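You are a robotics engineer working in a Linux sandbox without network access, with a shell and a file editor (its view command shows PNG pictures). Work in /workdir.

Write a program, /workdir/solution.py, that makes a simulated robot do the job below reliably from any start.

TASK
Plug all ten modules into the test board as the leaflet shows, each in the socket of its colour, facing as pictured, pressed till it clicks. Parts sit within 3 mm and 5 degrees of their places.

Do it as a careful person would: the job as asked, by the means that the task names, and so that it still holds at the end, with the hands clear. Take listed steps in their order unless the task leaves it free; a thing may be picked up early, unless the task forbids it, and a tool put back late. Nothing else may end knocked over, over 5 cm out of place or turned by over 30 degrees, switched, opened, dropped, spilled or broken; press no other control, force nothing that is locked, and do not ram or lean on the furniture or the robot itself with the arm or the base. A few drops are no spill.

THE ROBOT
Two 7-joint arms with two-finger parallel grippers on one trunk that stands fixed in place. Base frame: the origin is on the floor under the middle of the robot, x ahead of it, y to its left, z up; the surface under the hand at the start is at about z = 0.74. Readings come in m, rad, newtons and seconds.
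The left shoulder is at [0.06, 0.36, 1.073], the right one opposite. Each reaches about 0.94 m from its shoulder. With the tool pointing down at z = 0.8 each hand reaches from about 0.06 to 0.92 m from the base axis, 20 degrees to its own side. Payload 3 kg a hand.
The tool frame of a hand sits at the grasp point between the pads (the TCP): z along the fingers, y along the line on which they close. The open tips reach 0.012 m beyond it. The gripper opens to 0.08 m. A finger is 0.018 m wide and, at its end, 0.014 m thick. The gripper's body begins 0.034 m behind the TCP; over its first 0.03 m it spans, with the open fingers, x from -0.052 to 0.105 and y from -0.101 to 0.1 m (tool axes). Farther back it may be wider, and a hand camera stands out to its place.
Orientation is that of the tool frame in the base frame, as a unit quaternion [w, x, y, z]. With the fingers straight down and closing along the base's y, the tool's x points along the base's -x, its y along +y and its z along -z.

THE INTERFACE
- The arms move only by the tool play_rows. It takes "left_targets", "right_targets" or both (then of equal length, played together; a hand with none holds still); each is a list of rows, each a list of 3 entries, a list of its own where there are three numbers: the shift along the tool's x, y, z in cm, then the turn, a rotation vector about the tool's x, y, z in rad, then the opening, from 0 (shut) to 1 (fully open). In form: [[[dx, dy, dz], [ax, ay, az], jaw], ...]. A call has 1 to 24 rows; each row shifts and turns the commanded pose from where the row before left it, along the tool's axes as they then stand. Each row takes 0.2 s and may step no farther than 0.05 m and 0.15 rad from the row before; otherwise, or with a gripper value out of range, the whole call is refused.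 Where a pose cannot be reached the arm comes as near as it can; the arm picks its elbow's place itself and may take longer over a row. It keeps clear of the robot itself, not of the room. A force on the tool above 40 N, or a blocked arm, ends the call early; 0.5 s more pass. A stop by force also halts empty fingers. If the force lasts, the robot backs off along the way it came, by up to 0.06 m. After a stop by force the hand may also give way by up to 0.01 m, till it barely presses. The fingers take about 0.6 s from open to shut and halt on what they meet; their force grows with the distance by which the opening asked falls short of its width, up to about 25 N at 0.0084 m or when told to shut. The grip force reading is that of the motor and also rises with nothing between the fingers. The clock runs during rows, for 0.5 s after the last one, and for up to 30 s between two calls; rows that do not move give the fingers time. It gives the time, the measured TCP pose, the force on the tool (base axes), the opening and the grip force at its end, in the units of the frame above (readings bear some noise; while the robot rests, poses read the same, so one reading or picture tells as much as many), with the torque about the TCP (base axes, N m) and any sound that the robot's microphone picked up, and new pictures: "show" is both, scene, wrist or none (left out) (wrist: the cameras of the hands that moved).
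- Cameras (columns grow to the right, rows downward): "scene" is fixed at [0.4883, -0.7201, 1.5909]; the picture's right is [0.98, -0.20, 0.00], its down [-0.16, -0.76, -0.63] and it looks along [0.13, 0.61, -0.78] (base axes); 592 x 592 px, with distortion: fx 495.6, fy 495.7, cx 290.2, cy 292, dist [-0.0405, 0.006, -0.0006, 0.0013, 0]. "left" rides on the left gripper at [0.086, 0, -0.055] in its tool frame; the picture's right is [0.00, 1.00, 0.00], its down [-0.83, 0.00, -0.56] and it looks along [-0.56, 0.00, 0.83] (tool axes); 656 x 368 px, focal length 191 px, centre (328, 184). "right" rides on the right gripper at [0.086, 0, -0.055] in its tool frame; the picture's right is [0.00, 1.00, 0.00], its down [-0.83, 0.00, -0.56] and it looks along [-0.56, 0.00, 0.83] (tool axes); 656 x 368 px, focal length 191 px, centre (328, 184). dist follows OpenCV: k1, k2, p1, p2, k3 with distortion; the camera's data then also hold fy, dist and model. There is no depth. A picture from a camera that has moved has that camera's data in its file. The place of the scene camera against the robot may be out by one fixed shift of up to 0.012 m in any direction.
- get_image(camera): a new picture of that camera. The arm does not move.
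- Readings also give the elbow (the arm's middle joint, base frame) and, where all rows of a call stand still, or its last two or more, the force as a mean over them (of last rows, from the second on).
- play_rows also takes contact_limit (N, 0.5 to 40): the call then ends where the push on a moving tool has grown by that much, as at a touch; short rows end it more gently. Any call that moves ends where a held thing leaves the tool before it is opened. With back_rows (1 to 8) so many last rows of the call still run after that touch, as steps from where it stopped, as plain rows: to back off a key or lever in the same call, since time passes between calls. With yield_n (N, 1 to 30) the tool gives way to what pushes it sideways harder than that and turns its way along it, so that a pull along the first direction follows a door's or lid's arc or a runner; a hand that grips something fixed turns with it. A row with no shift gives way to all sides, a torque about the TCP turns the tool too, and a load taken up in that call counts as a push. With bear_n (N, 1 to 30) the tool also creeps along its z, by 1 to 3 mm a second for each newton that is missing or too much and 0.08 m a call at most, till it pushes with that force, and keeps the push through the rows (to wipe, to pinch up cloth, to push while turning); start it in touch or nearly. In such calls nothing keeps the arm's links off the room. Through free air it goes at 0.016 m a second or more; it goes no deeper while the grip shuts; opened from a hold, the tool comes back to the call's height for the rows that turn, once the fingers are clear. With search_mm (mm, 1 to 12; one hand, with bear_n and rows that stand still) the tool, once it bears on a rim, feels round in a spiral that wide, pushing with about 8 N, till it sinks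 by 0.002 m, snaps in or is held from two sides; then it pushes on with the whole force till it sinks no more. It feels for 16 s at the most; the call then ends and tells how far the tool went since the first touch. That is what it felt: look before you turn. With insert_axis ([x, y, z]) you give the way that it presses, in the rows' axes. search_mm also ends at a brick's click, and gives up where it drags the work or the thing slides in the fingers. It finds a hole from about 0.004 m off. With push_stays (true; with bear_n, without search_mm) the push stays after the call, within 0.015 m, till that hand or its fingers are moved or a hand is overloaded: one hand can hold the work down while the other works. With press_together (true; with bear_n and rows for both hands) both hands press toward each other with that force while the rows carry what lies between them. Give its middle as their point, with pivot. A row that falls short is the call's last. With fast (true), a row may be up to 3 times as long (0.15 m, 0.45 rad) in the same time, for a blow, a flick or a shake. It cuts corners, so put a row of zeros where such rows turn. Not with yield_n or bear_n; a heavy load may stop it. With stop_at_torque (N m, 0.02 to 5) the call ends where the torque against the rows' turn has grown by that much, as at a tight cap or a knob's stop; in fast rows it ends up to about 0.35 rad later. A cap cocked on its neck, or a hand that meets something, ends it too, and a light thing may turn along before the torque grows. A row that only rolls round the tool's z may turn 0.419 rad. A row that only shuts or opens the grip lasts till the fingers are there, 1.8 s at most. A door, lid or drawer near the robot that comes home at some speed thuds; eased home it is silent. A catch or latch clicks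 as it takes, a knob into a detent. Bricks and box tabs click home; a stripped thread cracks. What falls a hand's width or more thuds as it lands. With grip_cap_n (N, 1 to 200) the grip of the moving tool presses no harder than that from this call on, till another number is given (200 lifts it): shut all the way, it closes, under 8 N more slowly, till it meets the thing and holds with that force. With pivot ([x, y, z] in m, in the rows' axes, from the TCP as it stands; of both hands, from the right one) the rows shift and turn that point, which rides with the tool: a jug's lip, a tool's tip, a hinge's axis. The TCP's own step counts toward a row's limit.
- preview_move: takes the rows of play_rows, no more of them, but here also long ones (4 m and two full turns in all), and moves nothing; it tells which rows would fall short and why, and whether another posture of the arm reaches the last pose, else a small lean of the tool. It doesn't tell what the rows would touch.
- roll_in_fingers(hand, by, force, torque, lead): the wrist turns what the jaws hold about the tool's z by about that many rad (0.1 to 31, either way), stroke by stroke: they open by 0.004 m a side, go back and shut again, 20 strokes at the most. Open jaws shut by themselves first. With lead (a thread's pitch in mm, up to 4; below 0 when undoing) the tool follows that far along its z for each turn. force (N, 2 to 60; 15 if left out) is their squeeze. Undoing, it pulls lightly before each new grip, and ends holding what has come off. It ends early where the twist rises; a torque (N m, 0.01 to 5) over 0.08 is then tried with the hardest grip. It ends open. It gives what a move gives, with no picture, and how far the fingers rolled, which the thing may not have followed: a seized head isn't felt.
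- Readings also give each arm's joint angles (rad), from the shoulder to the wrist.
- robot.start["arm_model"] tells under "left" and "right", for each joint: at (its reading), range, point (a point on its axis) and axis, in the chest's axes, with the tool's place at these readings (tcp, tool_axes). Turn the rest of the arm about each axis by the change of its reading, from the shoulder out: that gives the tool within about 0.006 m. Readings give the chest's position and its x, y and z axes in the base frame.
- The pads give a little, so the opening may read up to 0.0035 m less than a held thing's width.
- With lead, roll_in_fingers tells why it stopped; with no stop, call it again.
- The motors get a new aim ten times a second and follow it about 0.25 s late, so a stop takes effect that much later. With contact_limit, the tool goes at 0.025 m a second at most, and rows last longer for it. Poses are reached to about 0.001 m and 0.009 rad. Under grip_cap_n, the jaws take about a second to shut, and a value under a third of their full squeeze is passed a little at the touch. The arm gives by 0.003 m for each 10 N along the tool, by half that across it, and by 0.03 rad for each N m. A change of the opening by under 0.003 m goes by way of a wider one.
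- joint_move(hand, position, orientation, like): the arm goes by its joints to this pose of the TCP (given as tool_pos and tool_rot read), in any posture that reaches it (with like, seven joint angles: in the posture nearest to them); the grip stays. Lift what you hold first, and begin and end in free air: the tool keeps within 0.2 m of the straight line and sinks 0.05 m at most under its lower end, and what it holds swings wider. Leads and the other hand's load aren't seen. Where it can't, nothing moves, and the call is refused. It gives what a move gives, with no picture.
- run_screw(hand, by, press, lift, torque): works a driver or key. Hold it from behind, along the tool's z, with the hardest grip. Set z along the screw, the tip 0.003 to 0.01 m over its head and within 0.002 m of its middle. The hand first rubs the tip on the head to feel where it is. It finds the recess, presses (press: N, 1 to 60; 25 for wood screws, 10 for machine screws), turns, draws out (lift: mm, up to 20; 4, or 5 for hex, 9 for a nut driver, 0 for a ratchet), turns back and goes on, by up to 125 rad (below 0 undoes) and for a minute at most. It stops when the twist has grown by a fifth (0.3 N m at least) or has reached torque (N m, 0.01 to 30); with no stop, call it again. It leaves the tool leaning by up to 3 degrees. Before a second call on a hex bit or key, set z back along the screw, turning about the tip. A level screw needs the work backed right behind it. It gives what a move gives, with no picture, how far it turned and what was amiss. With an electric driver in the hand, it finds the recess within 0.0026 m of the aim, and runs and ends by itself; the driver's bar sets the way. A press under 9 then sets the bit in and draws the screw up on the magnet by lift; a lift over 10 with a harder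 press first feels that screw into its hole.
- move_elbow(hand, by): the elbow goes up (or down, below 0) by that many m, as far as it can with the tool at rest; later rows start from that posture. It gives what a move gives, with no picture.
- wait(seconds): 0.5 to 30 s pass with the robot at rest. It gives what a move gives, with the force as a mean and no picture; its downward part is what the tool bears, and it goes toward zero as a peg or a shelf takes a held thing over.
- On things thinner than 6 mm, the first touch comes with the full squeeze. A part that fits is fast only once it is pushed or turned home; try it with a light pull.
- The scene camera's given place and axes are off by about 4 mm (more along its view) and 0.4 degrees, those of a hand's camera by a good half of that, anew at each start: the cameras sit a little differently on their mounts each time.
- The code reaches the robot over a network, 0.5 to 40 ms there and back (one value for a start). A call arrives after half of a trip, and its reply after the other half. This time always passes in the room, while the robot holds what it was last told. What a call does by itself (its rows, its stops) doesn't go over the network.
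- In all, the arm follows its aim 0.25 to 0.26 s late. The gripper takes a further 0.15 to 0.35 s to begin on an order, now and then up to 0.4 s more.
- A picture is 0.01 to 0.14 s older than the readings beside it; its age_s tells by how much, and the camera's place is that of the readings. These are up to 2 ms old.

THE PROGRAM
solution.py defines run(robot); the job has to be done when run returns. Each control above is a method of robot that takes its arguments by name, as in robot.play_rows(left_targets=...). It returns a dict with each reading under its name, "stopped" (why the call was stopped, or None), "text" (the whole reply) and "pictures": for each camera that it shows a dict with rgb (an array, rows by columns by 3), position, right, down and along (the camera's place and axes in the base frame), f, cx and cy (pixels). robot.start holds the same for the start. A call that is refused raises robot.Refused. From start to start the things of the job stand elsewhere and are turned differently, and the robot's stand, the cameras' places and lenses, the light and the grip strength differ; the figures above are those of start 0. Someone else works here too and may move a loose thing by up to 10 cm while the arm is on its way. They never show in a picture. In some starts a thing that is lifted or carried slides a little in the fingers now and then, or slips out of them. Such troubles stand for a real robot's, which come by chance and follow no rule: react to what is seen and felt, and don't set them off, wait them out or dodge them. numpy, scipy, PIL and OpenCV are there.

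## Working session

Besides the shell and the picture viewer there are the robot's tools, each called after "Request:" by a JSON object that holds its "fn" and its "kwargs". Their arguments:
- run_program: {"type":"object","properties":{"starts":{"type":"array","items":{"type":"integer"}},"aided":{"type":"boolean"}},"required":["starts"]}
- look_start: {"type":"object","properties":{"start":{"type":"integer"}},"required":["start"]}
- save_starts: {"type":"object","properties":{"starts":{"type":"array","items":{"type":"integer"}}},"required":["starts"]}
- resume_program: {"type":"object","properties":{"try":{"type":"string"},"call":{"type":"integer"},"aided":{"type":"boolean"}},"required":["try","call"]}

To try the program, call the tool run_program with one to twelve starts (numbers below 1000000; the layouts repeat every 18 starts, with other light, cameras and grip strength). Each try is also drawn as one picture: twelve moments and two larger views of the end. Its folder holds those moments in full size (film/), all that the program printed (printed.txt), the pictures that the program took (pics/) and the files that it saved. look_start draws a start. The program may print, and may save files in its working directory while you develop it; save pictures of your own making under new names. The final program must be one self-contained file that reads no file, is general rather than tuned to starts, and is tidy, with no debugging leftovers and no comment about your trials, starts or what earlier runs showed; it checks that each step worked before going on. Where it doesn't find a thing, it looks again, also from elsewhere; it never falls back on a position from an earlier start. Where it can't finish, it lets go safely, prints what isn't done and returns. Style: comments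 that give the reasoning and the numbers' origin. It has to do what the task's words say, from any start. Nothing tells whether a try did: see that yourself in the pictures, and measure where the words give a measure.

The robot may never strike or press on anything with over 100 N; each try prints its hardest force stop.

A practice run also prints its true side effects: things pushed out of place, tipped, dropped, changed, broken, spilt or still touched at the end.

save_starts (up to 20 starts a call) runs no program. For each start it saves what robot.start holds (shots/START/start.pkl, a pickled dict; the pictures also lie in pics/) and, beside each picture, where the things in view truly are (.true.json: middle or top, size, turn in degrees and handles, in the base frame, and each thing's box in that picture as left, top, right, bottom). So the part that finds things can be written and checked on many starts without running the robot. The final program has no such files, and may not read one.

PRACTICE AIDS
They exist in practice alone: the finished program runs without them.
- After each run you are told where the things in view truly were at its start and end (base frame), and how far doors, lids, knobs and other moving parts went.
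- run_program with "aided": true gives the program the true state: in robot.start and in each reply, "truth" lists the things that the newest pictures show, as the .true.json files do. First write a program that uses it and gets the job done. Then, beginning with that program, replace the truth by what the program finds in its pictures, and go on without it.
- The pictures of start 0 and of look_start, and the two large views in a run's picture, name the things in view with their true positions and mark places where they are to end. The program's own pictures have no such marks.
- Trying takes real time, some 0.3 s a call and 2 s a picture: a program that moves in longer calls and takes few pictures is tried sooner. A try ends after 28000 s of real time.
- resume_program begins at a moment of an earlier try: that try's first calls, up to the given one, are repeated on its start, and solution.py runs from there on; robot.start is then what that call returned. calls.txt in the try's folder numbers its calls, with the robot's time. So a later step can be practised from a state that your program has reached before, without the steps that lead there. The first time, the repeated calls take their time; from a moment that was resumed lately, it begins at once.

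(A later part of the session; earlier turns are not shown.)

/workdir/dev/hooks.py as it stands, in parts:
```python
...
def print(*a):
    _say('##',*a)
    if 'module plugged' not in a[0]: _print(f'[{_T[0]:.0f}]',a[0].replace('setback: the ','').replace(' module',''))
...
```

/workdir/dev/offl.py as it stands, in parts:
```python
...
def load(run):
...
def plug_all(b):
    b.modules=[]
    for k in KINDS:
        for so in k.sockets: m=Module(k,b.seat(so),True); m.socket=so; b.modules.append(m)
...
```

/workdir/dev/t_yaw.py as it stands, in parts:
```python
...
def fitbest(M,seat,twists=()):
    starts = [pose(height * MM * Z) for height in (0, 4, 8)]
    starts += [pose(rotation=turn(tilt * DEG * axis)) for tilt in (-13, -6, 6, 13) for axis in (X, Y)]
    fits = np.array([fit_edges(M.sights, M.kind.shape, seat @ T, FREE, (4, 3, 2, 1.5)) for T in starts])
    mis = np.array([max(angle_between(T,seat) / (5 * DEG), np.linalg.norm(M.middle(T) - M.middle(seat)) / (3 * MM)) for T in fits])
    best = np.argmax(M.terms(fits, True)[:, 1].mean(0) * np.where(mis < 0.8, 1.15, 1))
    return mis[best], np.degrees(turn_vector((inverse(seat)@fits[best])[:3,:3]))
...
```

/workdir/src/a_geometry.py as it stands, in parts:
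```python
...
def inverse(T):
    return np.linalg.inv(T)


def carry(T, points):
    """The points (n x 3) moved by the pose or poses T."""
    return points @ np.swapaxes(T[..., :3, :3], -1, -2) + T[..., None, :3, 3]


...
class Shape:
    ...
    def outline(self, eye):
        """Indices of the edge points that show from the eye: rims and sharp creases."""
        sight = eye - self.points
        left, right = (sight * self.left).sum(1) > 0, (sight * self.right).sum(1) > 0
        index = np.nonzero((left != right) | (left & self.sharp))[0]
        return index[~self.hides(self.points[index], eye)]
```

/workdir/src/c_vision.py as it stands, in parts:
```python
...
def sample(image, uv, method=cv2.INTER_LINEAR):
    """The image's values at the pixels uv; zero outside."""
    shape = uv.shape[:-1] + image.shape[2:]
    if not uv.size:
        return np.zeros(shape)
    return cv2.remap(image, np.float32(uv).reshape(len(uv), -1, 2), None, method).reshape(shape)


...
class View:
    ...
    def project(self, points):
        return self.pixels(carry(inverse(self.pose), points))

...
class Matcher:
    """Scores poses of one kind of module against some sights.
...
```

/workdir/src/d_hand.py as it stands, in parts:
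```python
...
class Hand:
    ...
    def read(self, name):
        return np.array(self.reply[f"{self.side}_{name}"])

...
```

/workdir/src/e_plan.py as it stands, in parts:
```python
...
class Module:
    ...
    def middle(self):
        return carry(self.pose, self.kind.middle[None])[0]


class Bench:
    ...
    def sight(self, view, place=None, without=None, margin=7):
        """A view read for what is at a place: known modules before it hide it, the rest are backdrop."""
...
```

View /workdir/v.png

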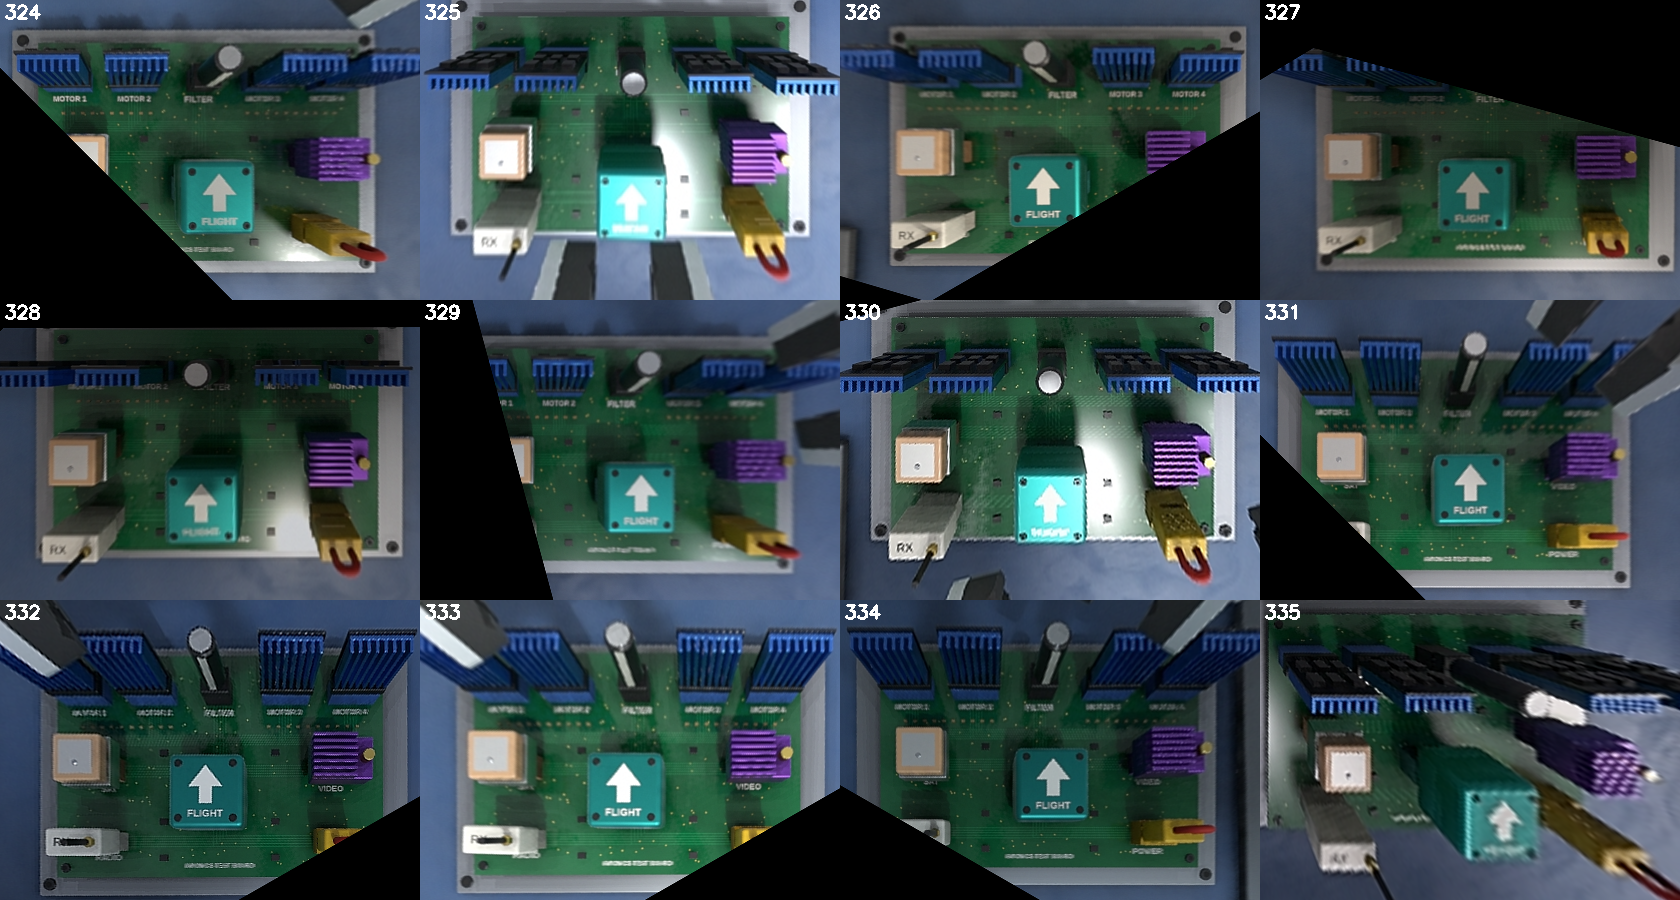

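Request:
{"fn": "run_program", "kwargs": {"starts": [336,337,338,339,340,341]}}

```text
start 336: the program ran to its end; ended at 1236 s after 670 calls; force stops 0; side effects: none; picture: runs/034_start336/film.png
truly, at the start (base frame, m): blue speed module middle [0.811, 0.014, 0.758], turned 133.0 degrees; blue speed module middle [0.451, -0.05, 0.758], turned 59.0 degrees; blue speed module middle [0.751, 0.193, 0.764], turned 145.0 degrees; blue speed module middle [0.607, 0.127, 0.758], turned 110.0 degrees; teal flight module middle [0.523, -0.211, 0.754], turned 124.0 degrees; beige satellite module middle [0.407, -0.212, 0.751], turned 89.0 degrees; white radio module middle [0.483, -0.427, 0.758], turned 141.0 degrees; purple video module middle [0.637, -0.172, 0.754], turned -108.0 degrees; black filter module middle [0.667, -0.296, 0.764], turned 141.0 degrees; yellow power plug middle [0.495, -0.298, 0.758], turned 123.0 degrees; speed module holder middle [0.679, 0.258, 0.748], turned -92.0 degrees; module holder middle [0.697, -0.311, 0.748], turned -86.0 degrees
truly, at the end (base frame, m): blue speed module middle [0.703, -0.08, 0.775], turned -90.0 degrees; blue speed module middle [0.703, -0.12, 0.775], turned -90.0 degrees; blue speed module middle [0.703, 0.04, 0.775], turned -90.0 degrees; blue speed module middle [0.703, 0.0, 0.775], turned -89.0 degrees; teal flight module middle [0.638, -0.04, 0.771], turned -90.0 degrees; beige satellite module middle [0.657, 0.028, 0.768], turned -89.0 degrees; white radio module middle [0.614, 0.028, 0.775], turned -90.0 degrees; purple video module middle [0.657, -0.108, 0.769], turned -90.0 degrees; black filter module middle [0.703, -0.04, 0.775], turned -90.0 degrees; yellow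 power plug middle [0.614, -0.108, 0.775], turned -89.0 degrees; module holder middle [0.697, -0.311, 0.748], turned -86.0 degrees; speed module holder middle [0.679, 0.258, 0.748], turned -92.0 degrees; green stock bin middle [0.98, 0.54, 0.775], turned -86.0 degrees
blue module plugged
blue module plugged
blue module plugged
blue module plugged
black module plugged
teal module plugged
beige module plugged
purple module plugged
white module plugged
yellow module plugged
all ten modules are plugged

start 337: the program ran to its end; ended at 1935 s after 1041 calls; force stops 0; side effects: none; picture: runs/034_start337/film.png
truly, at the start (base frame, m): blue speed module middle [0.594, -0.079, 0.758], turned 57.0 degrees; blue speed module middle [0.858, -0.078, 0.758], turned -118.0 degrees; blue speed module middle [0.861, 0.086, 0.758], turned 111.0 degrees; blue speed module middle [0.479, 0.042, 0.758], turned 23.0 degrees; teal flight module middle [0.526, -0.176, 0.754], turned -86.0 degrees; beige satellite module middle [0.735, -0.358, 0.757], turned 58.0 degrees; white radio module middle [0.643, -0.256, 0.758], turned -139.0 degrees; purple video module middle [0.862, -0.291, 0.752], turned -95.0 degrees; black filter module middle [0.801, -0.097, 0.751], turned -89.0 degrees; yellow power plug middle [0.632, -0.083, 0.765], turned -173.0 degrees; module holder middle [0.69, -0.401, 0.748], turned -101.0 degrees; speed module holder middle [0.69, 0.177, 0.748], turned -90.0 degrees
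truly, at the end (base frame, m): blue speed module middle [0.753, -0.13, 0.775], turned -90.0 degrees; blue speed module middle [0.753, -0.01, 0.775], turned -90.0 degrees; blue speed module middle [0.753, -0.05, 0.775], turned -90.0 degrees; blue speed module middle [0.753, -0.17, 0.775], turned -90.0 degrees; teal flight module middle [0.688, -0.09, 0.771], turned -90.0 degrees; beige satellite module middle [0.707, -0.022, 0.768], turned -90.0 degrees; white radio module middle [0.664, -0.022, 0.775], turned -90.0 degrees; purple video module middle [0.707, -0.158, 0.769], turned -90.0 degrees; black filter module middle [0.753, -0.09, 0.775], turned -91.0 degrees; yellow power plug middle [0.664, -0.158, 0.775], turned -90.0 degrees; module holder middle [0.69, -0.401, 0.748], turned -101.0 degrees; speed module holder middle [0.69, 0.177, 0.748], turned -90.0 degrees
setback: the black module has left the fingers
blue module plugged
blue module plugged
blue module plugged
blue module plugged
setback: the blue module does not sit well in its socket
setback: the blue module has left the fingers
blue module plugged
setback: the black module did not go in
black module plugged
teal module plugged
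beige module plugged
purple module plugged
white module plugged
yellow module plugged
all ten modules are plugged

start 338: the program ran to its end; ended at 1425 s after 781 calls; force stops 0; side effects: none; picture: runs/034_start338/film.png
truly, at the start (base frame, m): blue speed module middle [0.831, 0.178, 0.758], turned 55.0 degrees; blue speed module middle [0.607, 0.396, 0.764], turned 159.0 degrees; blue speed module middle [0.872, 0.276, 0.758], turned -113.0 degrees; blue speed module middle [0.576, -0.061, 0.758], turned 135.0 degrees; teal flight module middle [0.791, -0.381, 0.754], turned -163.0 degrees; beige satellite module middle [0.81, -0.029, 0.751], turned 136.0 degrees; white radio module middle [0.853, -0.383, 0.758], turned 4.0 degrees; purple video module middle [0.725, -0.434, 0.752], turned 102.0 degrees; black filter module middle [0.646, -0.231, 0.764], turned 30.0 degrees; yellow power plug middle [0.85, -0.105, 0.758], turned 112.0 degrees; module holder middle [0.693, -0.244, 0.748], turned -83.0 degrees; speed module holder middle [0.645, 0.281, 0.748], turned -119.0 degrees
truly, at the end (base frame, m): blue speed module middle [0.753, 0.05, 0.775], turned -90.0 degrees; blue speed module middle [0.753, 0.089, 0.775], turned -91.0 degrees; blue speed module middle [0.753, -0.03, 0.775], turned -90.0 degrees; blue speed module middle [0.753, -0.07, 0.775], turned -90.0 degrees; teal flight module middle [0.688, 0.01, 0.771], turned -89.0 degrees; beige satellite module middle [0.707, 0.077, 0.768], turned -91.0 degrees; white radio module middle [0.664, 0.078, 0.775], turned -89.0 degrees; purple video module middle [0.707, -0.058, 0.769], turned -90.0 degrees; black filter module middle [0.752, 0.01, 0.775], turned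 -90.0 degrees; yellow power plug middle [0.664, -0.058, 0.775], turned -90.0 degrees; speed module holder middle [0.645, 0.281, 0.748], turned -119.0 degrees; module holder middle [0.693, -0.244, 0.748], turned -83.0 degrees
blue module plugged
blue module plugged
blue module plugged
blue module plugged
black module plugged
teal module plugged
beige module plugged
purple module plugged
white module plugged
yellow module plugged
all ten modules are plugged

start 339: the program ran to its end; ended at 1315 s after 710 calls; force stops 0; side effects: none; picture: runs/034_start339/film.png
truly, at the start (base frame, m): blue speed module middle [0.796, 0.005, 0.758], turned -37.0 degrees; blue speed module middle [0.665, 0.067, 0.746], turned -163.0 degrees; blue speed module middle [0.614, 0.311, 0.758], turned 178.0 degrees; blue speed module middle [0.687, 0.178, 0.764], turned -171.0 degrees; teal flight module middle [0.566, -0.16, 0.757], turned -159.0 degrees; beige satellite module middle [0.773, -0.265, 0.751], turned -45.0 degrees; white radio module middle [0.89, -0.374, 0.758], turned 95.0 degrees; purple video module middle [0.716, -0.342, 0.758], turned -92.0 degrees; black filter module middle [0.679, -0.299, 0.766], turned 83.0 degrees; yellow power plug middle [0.585, -0.484, 0.758], turned -80.0 degrees; module holder middle [0.598, -0.34, 0.748], turned -97.0 degrees; speed module holder middle [0.64, 0.178, 0.748], turned -90.0 degrees; leaflet middle [0.971, 0.021, 0.873], turned -83.0 degrees
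truly, at the end (base frame, m): blue speed module middle [0.703, -0.17, 0.775], turned -89.0 degrees; blue speed module middle [0.703, -0.05, 0.775], turned -90.0 degrees; blue speed module middle [0.703, -0.13, 0.775], turned -90.0 degrees; blue speed module middle [0.703, -0.01, 0.775], turned -90.0 degrees; teal flight module middle [0.638, -0.09, 0.771], turned -90.0 degrees; beige satellite module middle [0.657, -0.022, 0.768], turned -90.0 degrees; white radio module middle [0.614, -0.022, 0.775], turned -90.0 degrees; purple video module middle [0.657, -0.158, 0.769], turned -89.0 degrees; black filter module middle [0.703, -0.09, 0.775], turned -90.0 degrees; yellow power plug middle [0.614, -0.158, 0.774], turned -89.0 degrees; module holder middle [0.598, -0.34, 0.748], turned -97.0 degrees; speed module holder middle [0.64, 0.178, 0.748], turned -90.0 degrees; green stock bin middle [0.98, 0.49, 0.775], turned -86.0 degrees
blue module plugged
blue module plugged
blue module plugged
blue module plugged
black module plugged
teal module plugged
beige module plugged
purple module plugged
white module plugged
yellow module plugged
all ten modules are plugged

start 340: the program ran to its end; ended at 1610 s after 839 calls; force stops 0; side effects: none; picture: runs/034_start340/film.png
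truly, at the start (base frame, m): blue speed module middle [0.701, 0.308, 0.764], turned -92.0 degrees; blue speed module middle [0.433, 0.179, 0.758], turned 22.0 degrees; blue speed module middle [0.543, 0.265, 0.758], turned 95.0 degrees; blue speed module middle [0.54, 0.173, 0.758], turned 92.0 degrees; teal flight module middle [0.438, -0.134, 0.754], turned 121.0 degrees; beige satellite module middle [0.405, -0.23, 0.751], turned -51.0 degrees; white radio module middle [0.945, -0.271, 0.758], turned -13.0 degrees; purple video module middle [0.724, -0.134, 0.752], turned -168.0 degrees; black filter module middle [0.681, -0.352, 0.764], turned 66.0 degrees; yellow power plug middle [0.514, -0.049, 0.758], turned -12.0 degrees; module holder middle [0.674, -0.277, 0.748], turned -91.0 degrees; speed module holder middle [0.704, 0.256, 0.748], turned -77.0 degrees
truly, at the end (base frame, m): blue speed module middle [0.703, 0.09, 0.775], turned -90.0 degrees; blue speed module middle [0.703, -0.07, 0.775], turned -89.0 degrees; blue speed module middle [0.703, -0.03, 0.775], turned -91.0 degrees; blue speed module middle [0.703, 0.049, 0.775], turned -91.0 degrees; teal flight module middle [0.638, 0.01, 0.771], turned -90.0 degrees; beige satellite module middle [0.657, 0.078, 0.768], turned -90.0 degrees; white radio module middle [0.614, 0.078, 0.775], turned -90.0 degrees; purple video module middle [0.657, -0.058, 0.769], turned -90.0 degrees; black filter module middle [0.703, 0.01, 0.775], turned -90.0 degrees; yellow power plug middle [0.614, -0.058, 0.775], turned -90.0 degrees; module holder middle [0.674, -0.277, 0.748], turned -91.0 degrees; speed module holder middle [0.704, 0.256, 0.748], turned -77.0 degrees
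blue module plugged
setback: the blue module has left the fingers
blue module plugged
blue module plugged
blue module plugged
black module plugged
teal module plugged
beige module plugged
purple module plugged
white module plugged
yellow module plugged
all ten modules are plugged

start 341: the program ran to its end; ended at 1498 s after 800 calls; force stops 0; side effects: none; picture: runs/034_start341/film.png
truly, at the start (base frame, m): blue speed module middle [0.584, 0.488, 0.758], turned -19.0 degrees; blue speed module middle [0.773, 0.089, 0.758], turned -139.0 degrees; blue speed module middle [0.715, 0.408, 0.764], turned 136.0 degrees; blue speed module middle [0.554, 0.232, 0.758], turned 150.0 degrees; teal flight module middle [0.66, -0.173, 0.76], turned -64.0 degrees; beige satellite module middle [0.648, -0.385, 0.751], turned -54.0 degrees; white radio module middle [0.603, -0.051, 0.764], turned 0.0 degrees; purple video module middle [0.875, -0.245, 0.752], turned 123.0 degrees; black filter module middle [0.751, -0.177, 0.764], turned 50.0 degrees; yellow power plug middle [0.439, -0.045, 0.758], turned 135.0 degrees; module holder middle [0.628, -0.193, 0.748], turned -88.0 degrees; speed module holder middle [0.693, 0.322, 0.748], turned -89.0 degrees; leaflet middle [0.962, 0.045, 0.873], turned -93.0 degrees
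truly, at the end (base frame, m): blue speed module middle [0.703, -0.02, 0.775], turned -90.0 degrees; blue speed module middle [0.703, 0.14, 0.775], turned -90.0 degrees; blue speed module middle [0.703, 0.02, 0.775], turned -90.0 degrees; blue speed module middle [0.703, 0.1, 0.775], turned -90.0 degrees; teal flight module middle [0.638, 0.06, 0.771], turned -90.0 degrees; beige satellite module middle [0.657, 0.128, 0.768], turned -90.0 degrees; white radio module middle [0.614, 0.128, 0.775], turned -90.0 degrees; purple video module middle [0.657, -0.008, 0.769], turned -90.0 degrees; black filter module middle [0.703, 0.06, 0.775], turned -90.0 degrees; yellow power plug middle [0.614, -0.008, 0.774], turned -90.0 degrees; speed module holder middle [0.693, 0.322, 0.748], turned -89.0 degrees; module holder middle [0.628, -0.193, 0.748], turned -88.0 degrees
blue module plugged
blue module plugged
blue module plugged
blue module plugged
black module plugged
teal module plugged
beige module plugged
setback: the purple module has left the fingers
purple module plugged
white module plugged
yellow module plugged
all ten modules are plugged
```

```bash
cd /workdir; cmp solution.py dev/final_v3.py && cmp solution.py runs/034_start341/solution.py && echo same
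grep -nE "open\(|pickle|truth|imwrite|np\.save|np\.load|import os|import sys" solution.py
for d in runs/03[234]_start*; do echo "$d $(grep -c 'left the fingers' $d/printed.txt) $(grep -c 'not where' $d/printed.txt) $(grep -c 'cannot be lowered' $d/printed.txt) $(grep -c 'did not go in' $d/printed.txt) $(grep -c 'not sit well' $d/printed.txt) thuds $(grep -ci thud $d/calls.txt)"; done
cd dev; (nohup python t_yaw.py 034_start337 034_start336 034_start338 > /tmp/yaw034a.txt 2>&1 &); (nohup python t_yaw.py 034_start339 034_start340 034_start341 > /tmp/yaw034b.txt 2>&1 &); for i in $(seq 50); do sleep 10; pgrep -f "python t_yaw" >/dev/null || break; done; grep -h final /tmp/yaw034?.txt; grep -h "337 check" /tmp/yaw034a.txt; grep -h "329 final" /tmp/yaw032.txt
```

```text
same
runs/032_start324 1 0 2 0 0 thuds 0
runs/032_start325 0 0 0 0 0 thuds 0
runs/032_start326 2 1 1 0 0 thuds 0
runs/032_start327 2 1 0 0 0 thuds 0
runs/032_start328 3 1 0 0 0 thuds 0
runs/032_start329 0 0 0 0 0 thuds 0
runs/033_start330 2 0 0 0 0 thuds 0
runs/033_start331 0 1 0 0 0 thuds 0
runs/033_start332 2 0 0 0 0 thuds 0
runs/033_start333 0 0 0 0 0 thuds 0
runs/033_start334 2 1 0 0 0 thuds 0
runs/033_start335 0 0 0 0 0 thuds 0
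runs/034_start336 0 0 0 0 0 thuds 0
runs/034_start337 2 0 0 1 1 thuds 0
runs/034_start338 0 0 0 0 0 thuds 0
runs/034_start339 0 0 0 0 0 thuds 0
runs/034_start340 1 0 0 0 0 thuds 0
runs/034_start341 1 0 0 0 0 thuds 0
```

View /workdir/runs/034_start337/film.png

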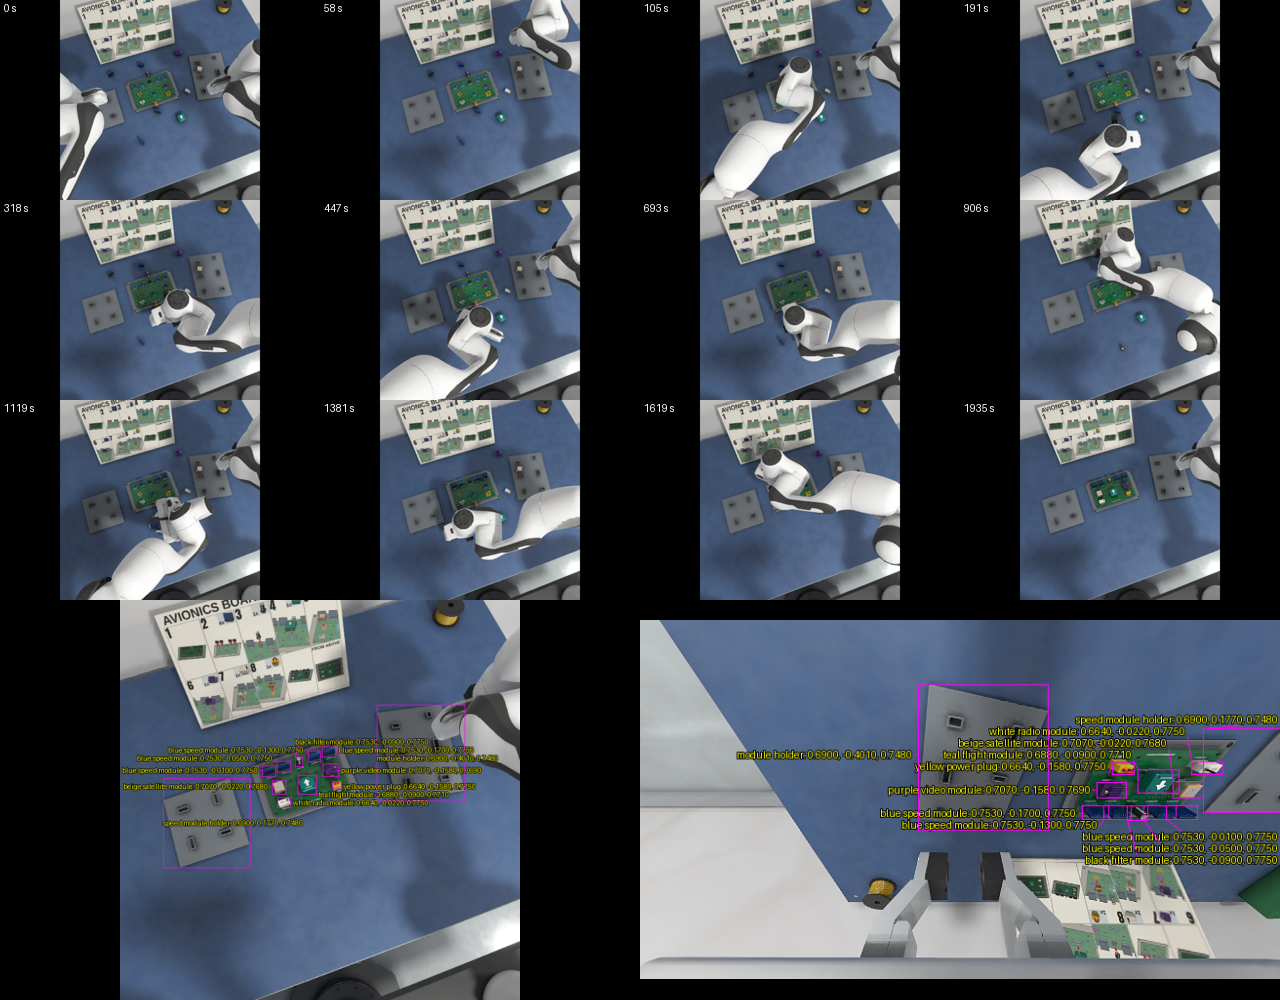

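```bash
cat /tmp/yaw034a.txt /tmp/yaw034b.txt; ps aux | grep t_yaw | grep -v grep | head; tail -2 /tmp/yaw032.txt | cut -c1-200; uptime
```

```text
032_start328 final blu 0.18 (-0.6,-0.2,0.3) | blu 0.31 (-0.8,0.1,-0.1) | blu 0.60 (3.0,0.2,-0.5) | blu 0.26 (-0.5,0.1,-1.0) | bla 0.37 (1.6,0.7,0.7) | tea 0.13 (0.4,-0.1,0.5) | bei 0.13 (0.5,0.1,-0.4)
032_start329 check blu 0.40 (-0.9,0.3,0.1) | blu 0.41 (-1.5,0.7,-0.3) | blu 0.39 (-1.2,0.5,-0.6) | blu 0.43 (-2.0,0.0,0.7) | bla 0.21 (-0.4,0.0,-0.6) | bei 0.14 (0.2,0.3,0.0) | yel 0.18 (-0.3,-0.6,0.6
 01:06:22 up 12:57,  0 users,  load average: 1.18, 0.31, 0.60
```

```bash
cd /workdir/dev; python - <<'E'
import sys; sys.argv=['x']
exec(open('t_yaw.py').read())
b,V=load('032_start329'); plug_all(b); ids=sorted(V); m=b.modules[-1]; tiles=[]
for i in ids[-13:]:
    v=V[i]; uv=v.project(m.middle[None])[0]; s=b.sight(v,m.middle,m,3)
    vis=sample(s.shown,v.project(carry(m.pose,m.kind.shape.points))).mean()
    print(i,v.hand.side,'dist',round(float(np.linalg.norm(v.eye-m.middle)),3),'uv',uv.round(),'shown',round(float(vis),2))
    if vis>0.5:
        M=np.float32([[4,0,160-4*uv[0]],[0,4,160-4*uv[1]]]); im=cv2.warpAffine(v.rgb[...,::-1].copy(),M,(320,320),flags=cv2.INTER_CUBIC)
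        idx=m.kind.shape.outline((inverse(m.pose)@v.pose)[:3,3])
        for p in (v.project(carry(m.pose,m.kind.shape.points[idx]))-uv)*4+160: cv2.circle(im,tuple(int(round(c)) for c in p),1,(255,255,0),-1)
        cv2.putText(im,str(i),(4,18),0,0.6,(255,255,255),2); tiles.append(im)
for name,sel in (('after plugging',ids[-13:-10]),('inspection',ids[-10:-4]),('last 10',ids[-10:]),('last 13',ids[-13:])):
    S=[b.sight(V[i],m.middle,m,3) for i in sel]; mis,tv=fitbest(Matcher(m.kind,S),m.pose); print(name,round(float(mis),2),tv.round(1))
while len(tiles)%4: tiles.append(tiles[0]*0)
cv2.imwrite('/workdir/v.png',np.vstack([np.hstack(tiles[i:i+4]) for i in range(0,len(tiles),4)]))
E
```

```text
693 left dist 0.148 uv [326. 203.] shown 1.0
697 left dist 0.147 uv [390. 190.] shown 1.0
701 left dist 0.148 uv [262. 188.] shown 1.0
704 left dist 0.249 uv [343. 285.] shown 0.99
708 left dist 0.142 uv [183.  92.] shown 1.0
711 left dist 0.151 uv [ 481. -410.] shown 0.0
714 left dist 0.125 uv [337. 142.] shown 1.0
717 left dist 0.168 uv [232. 204.] shown 1.0
720 left dist 0.175 uv [292. 231.] shown 1.0
723 left dist 0.295 uv [375. 236.] shown 0.95
726 left dist 0.27 uv [224. 210.] shown 0.84
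731 left dist 0.27 uv [376. 230.] shown 0.87
735 left dist 0.27 uv [225. 210.] shown 0.83
after plugging 0.18 [-0.3 -0.6  0.6]
inspection 0.25 [ 0.6 -0.7 -0.8]
last 10 0.37 [ 0.5 -0.2 -1.8]
last 13 0.27 [ 0.6 -0.7 -1. ]
```

View /workdir/v.png

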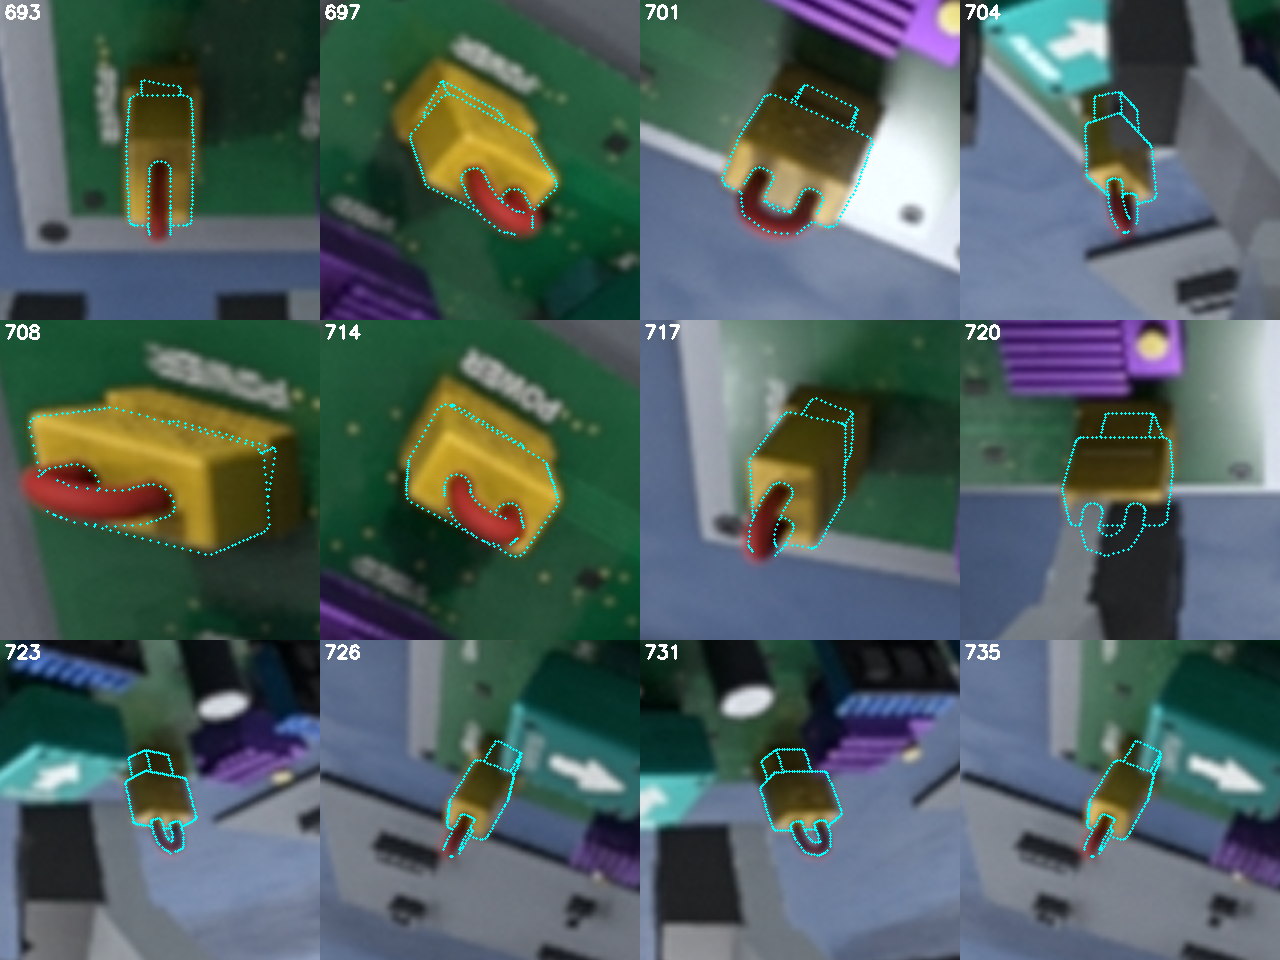

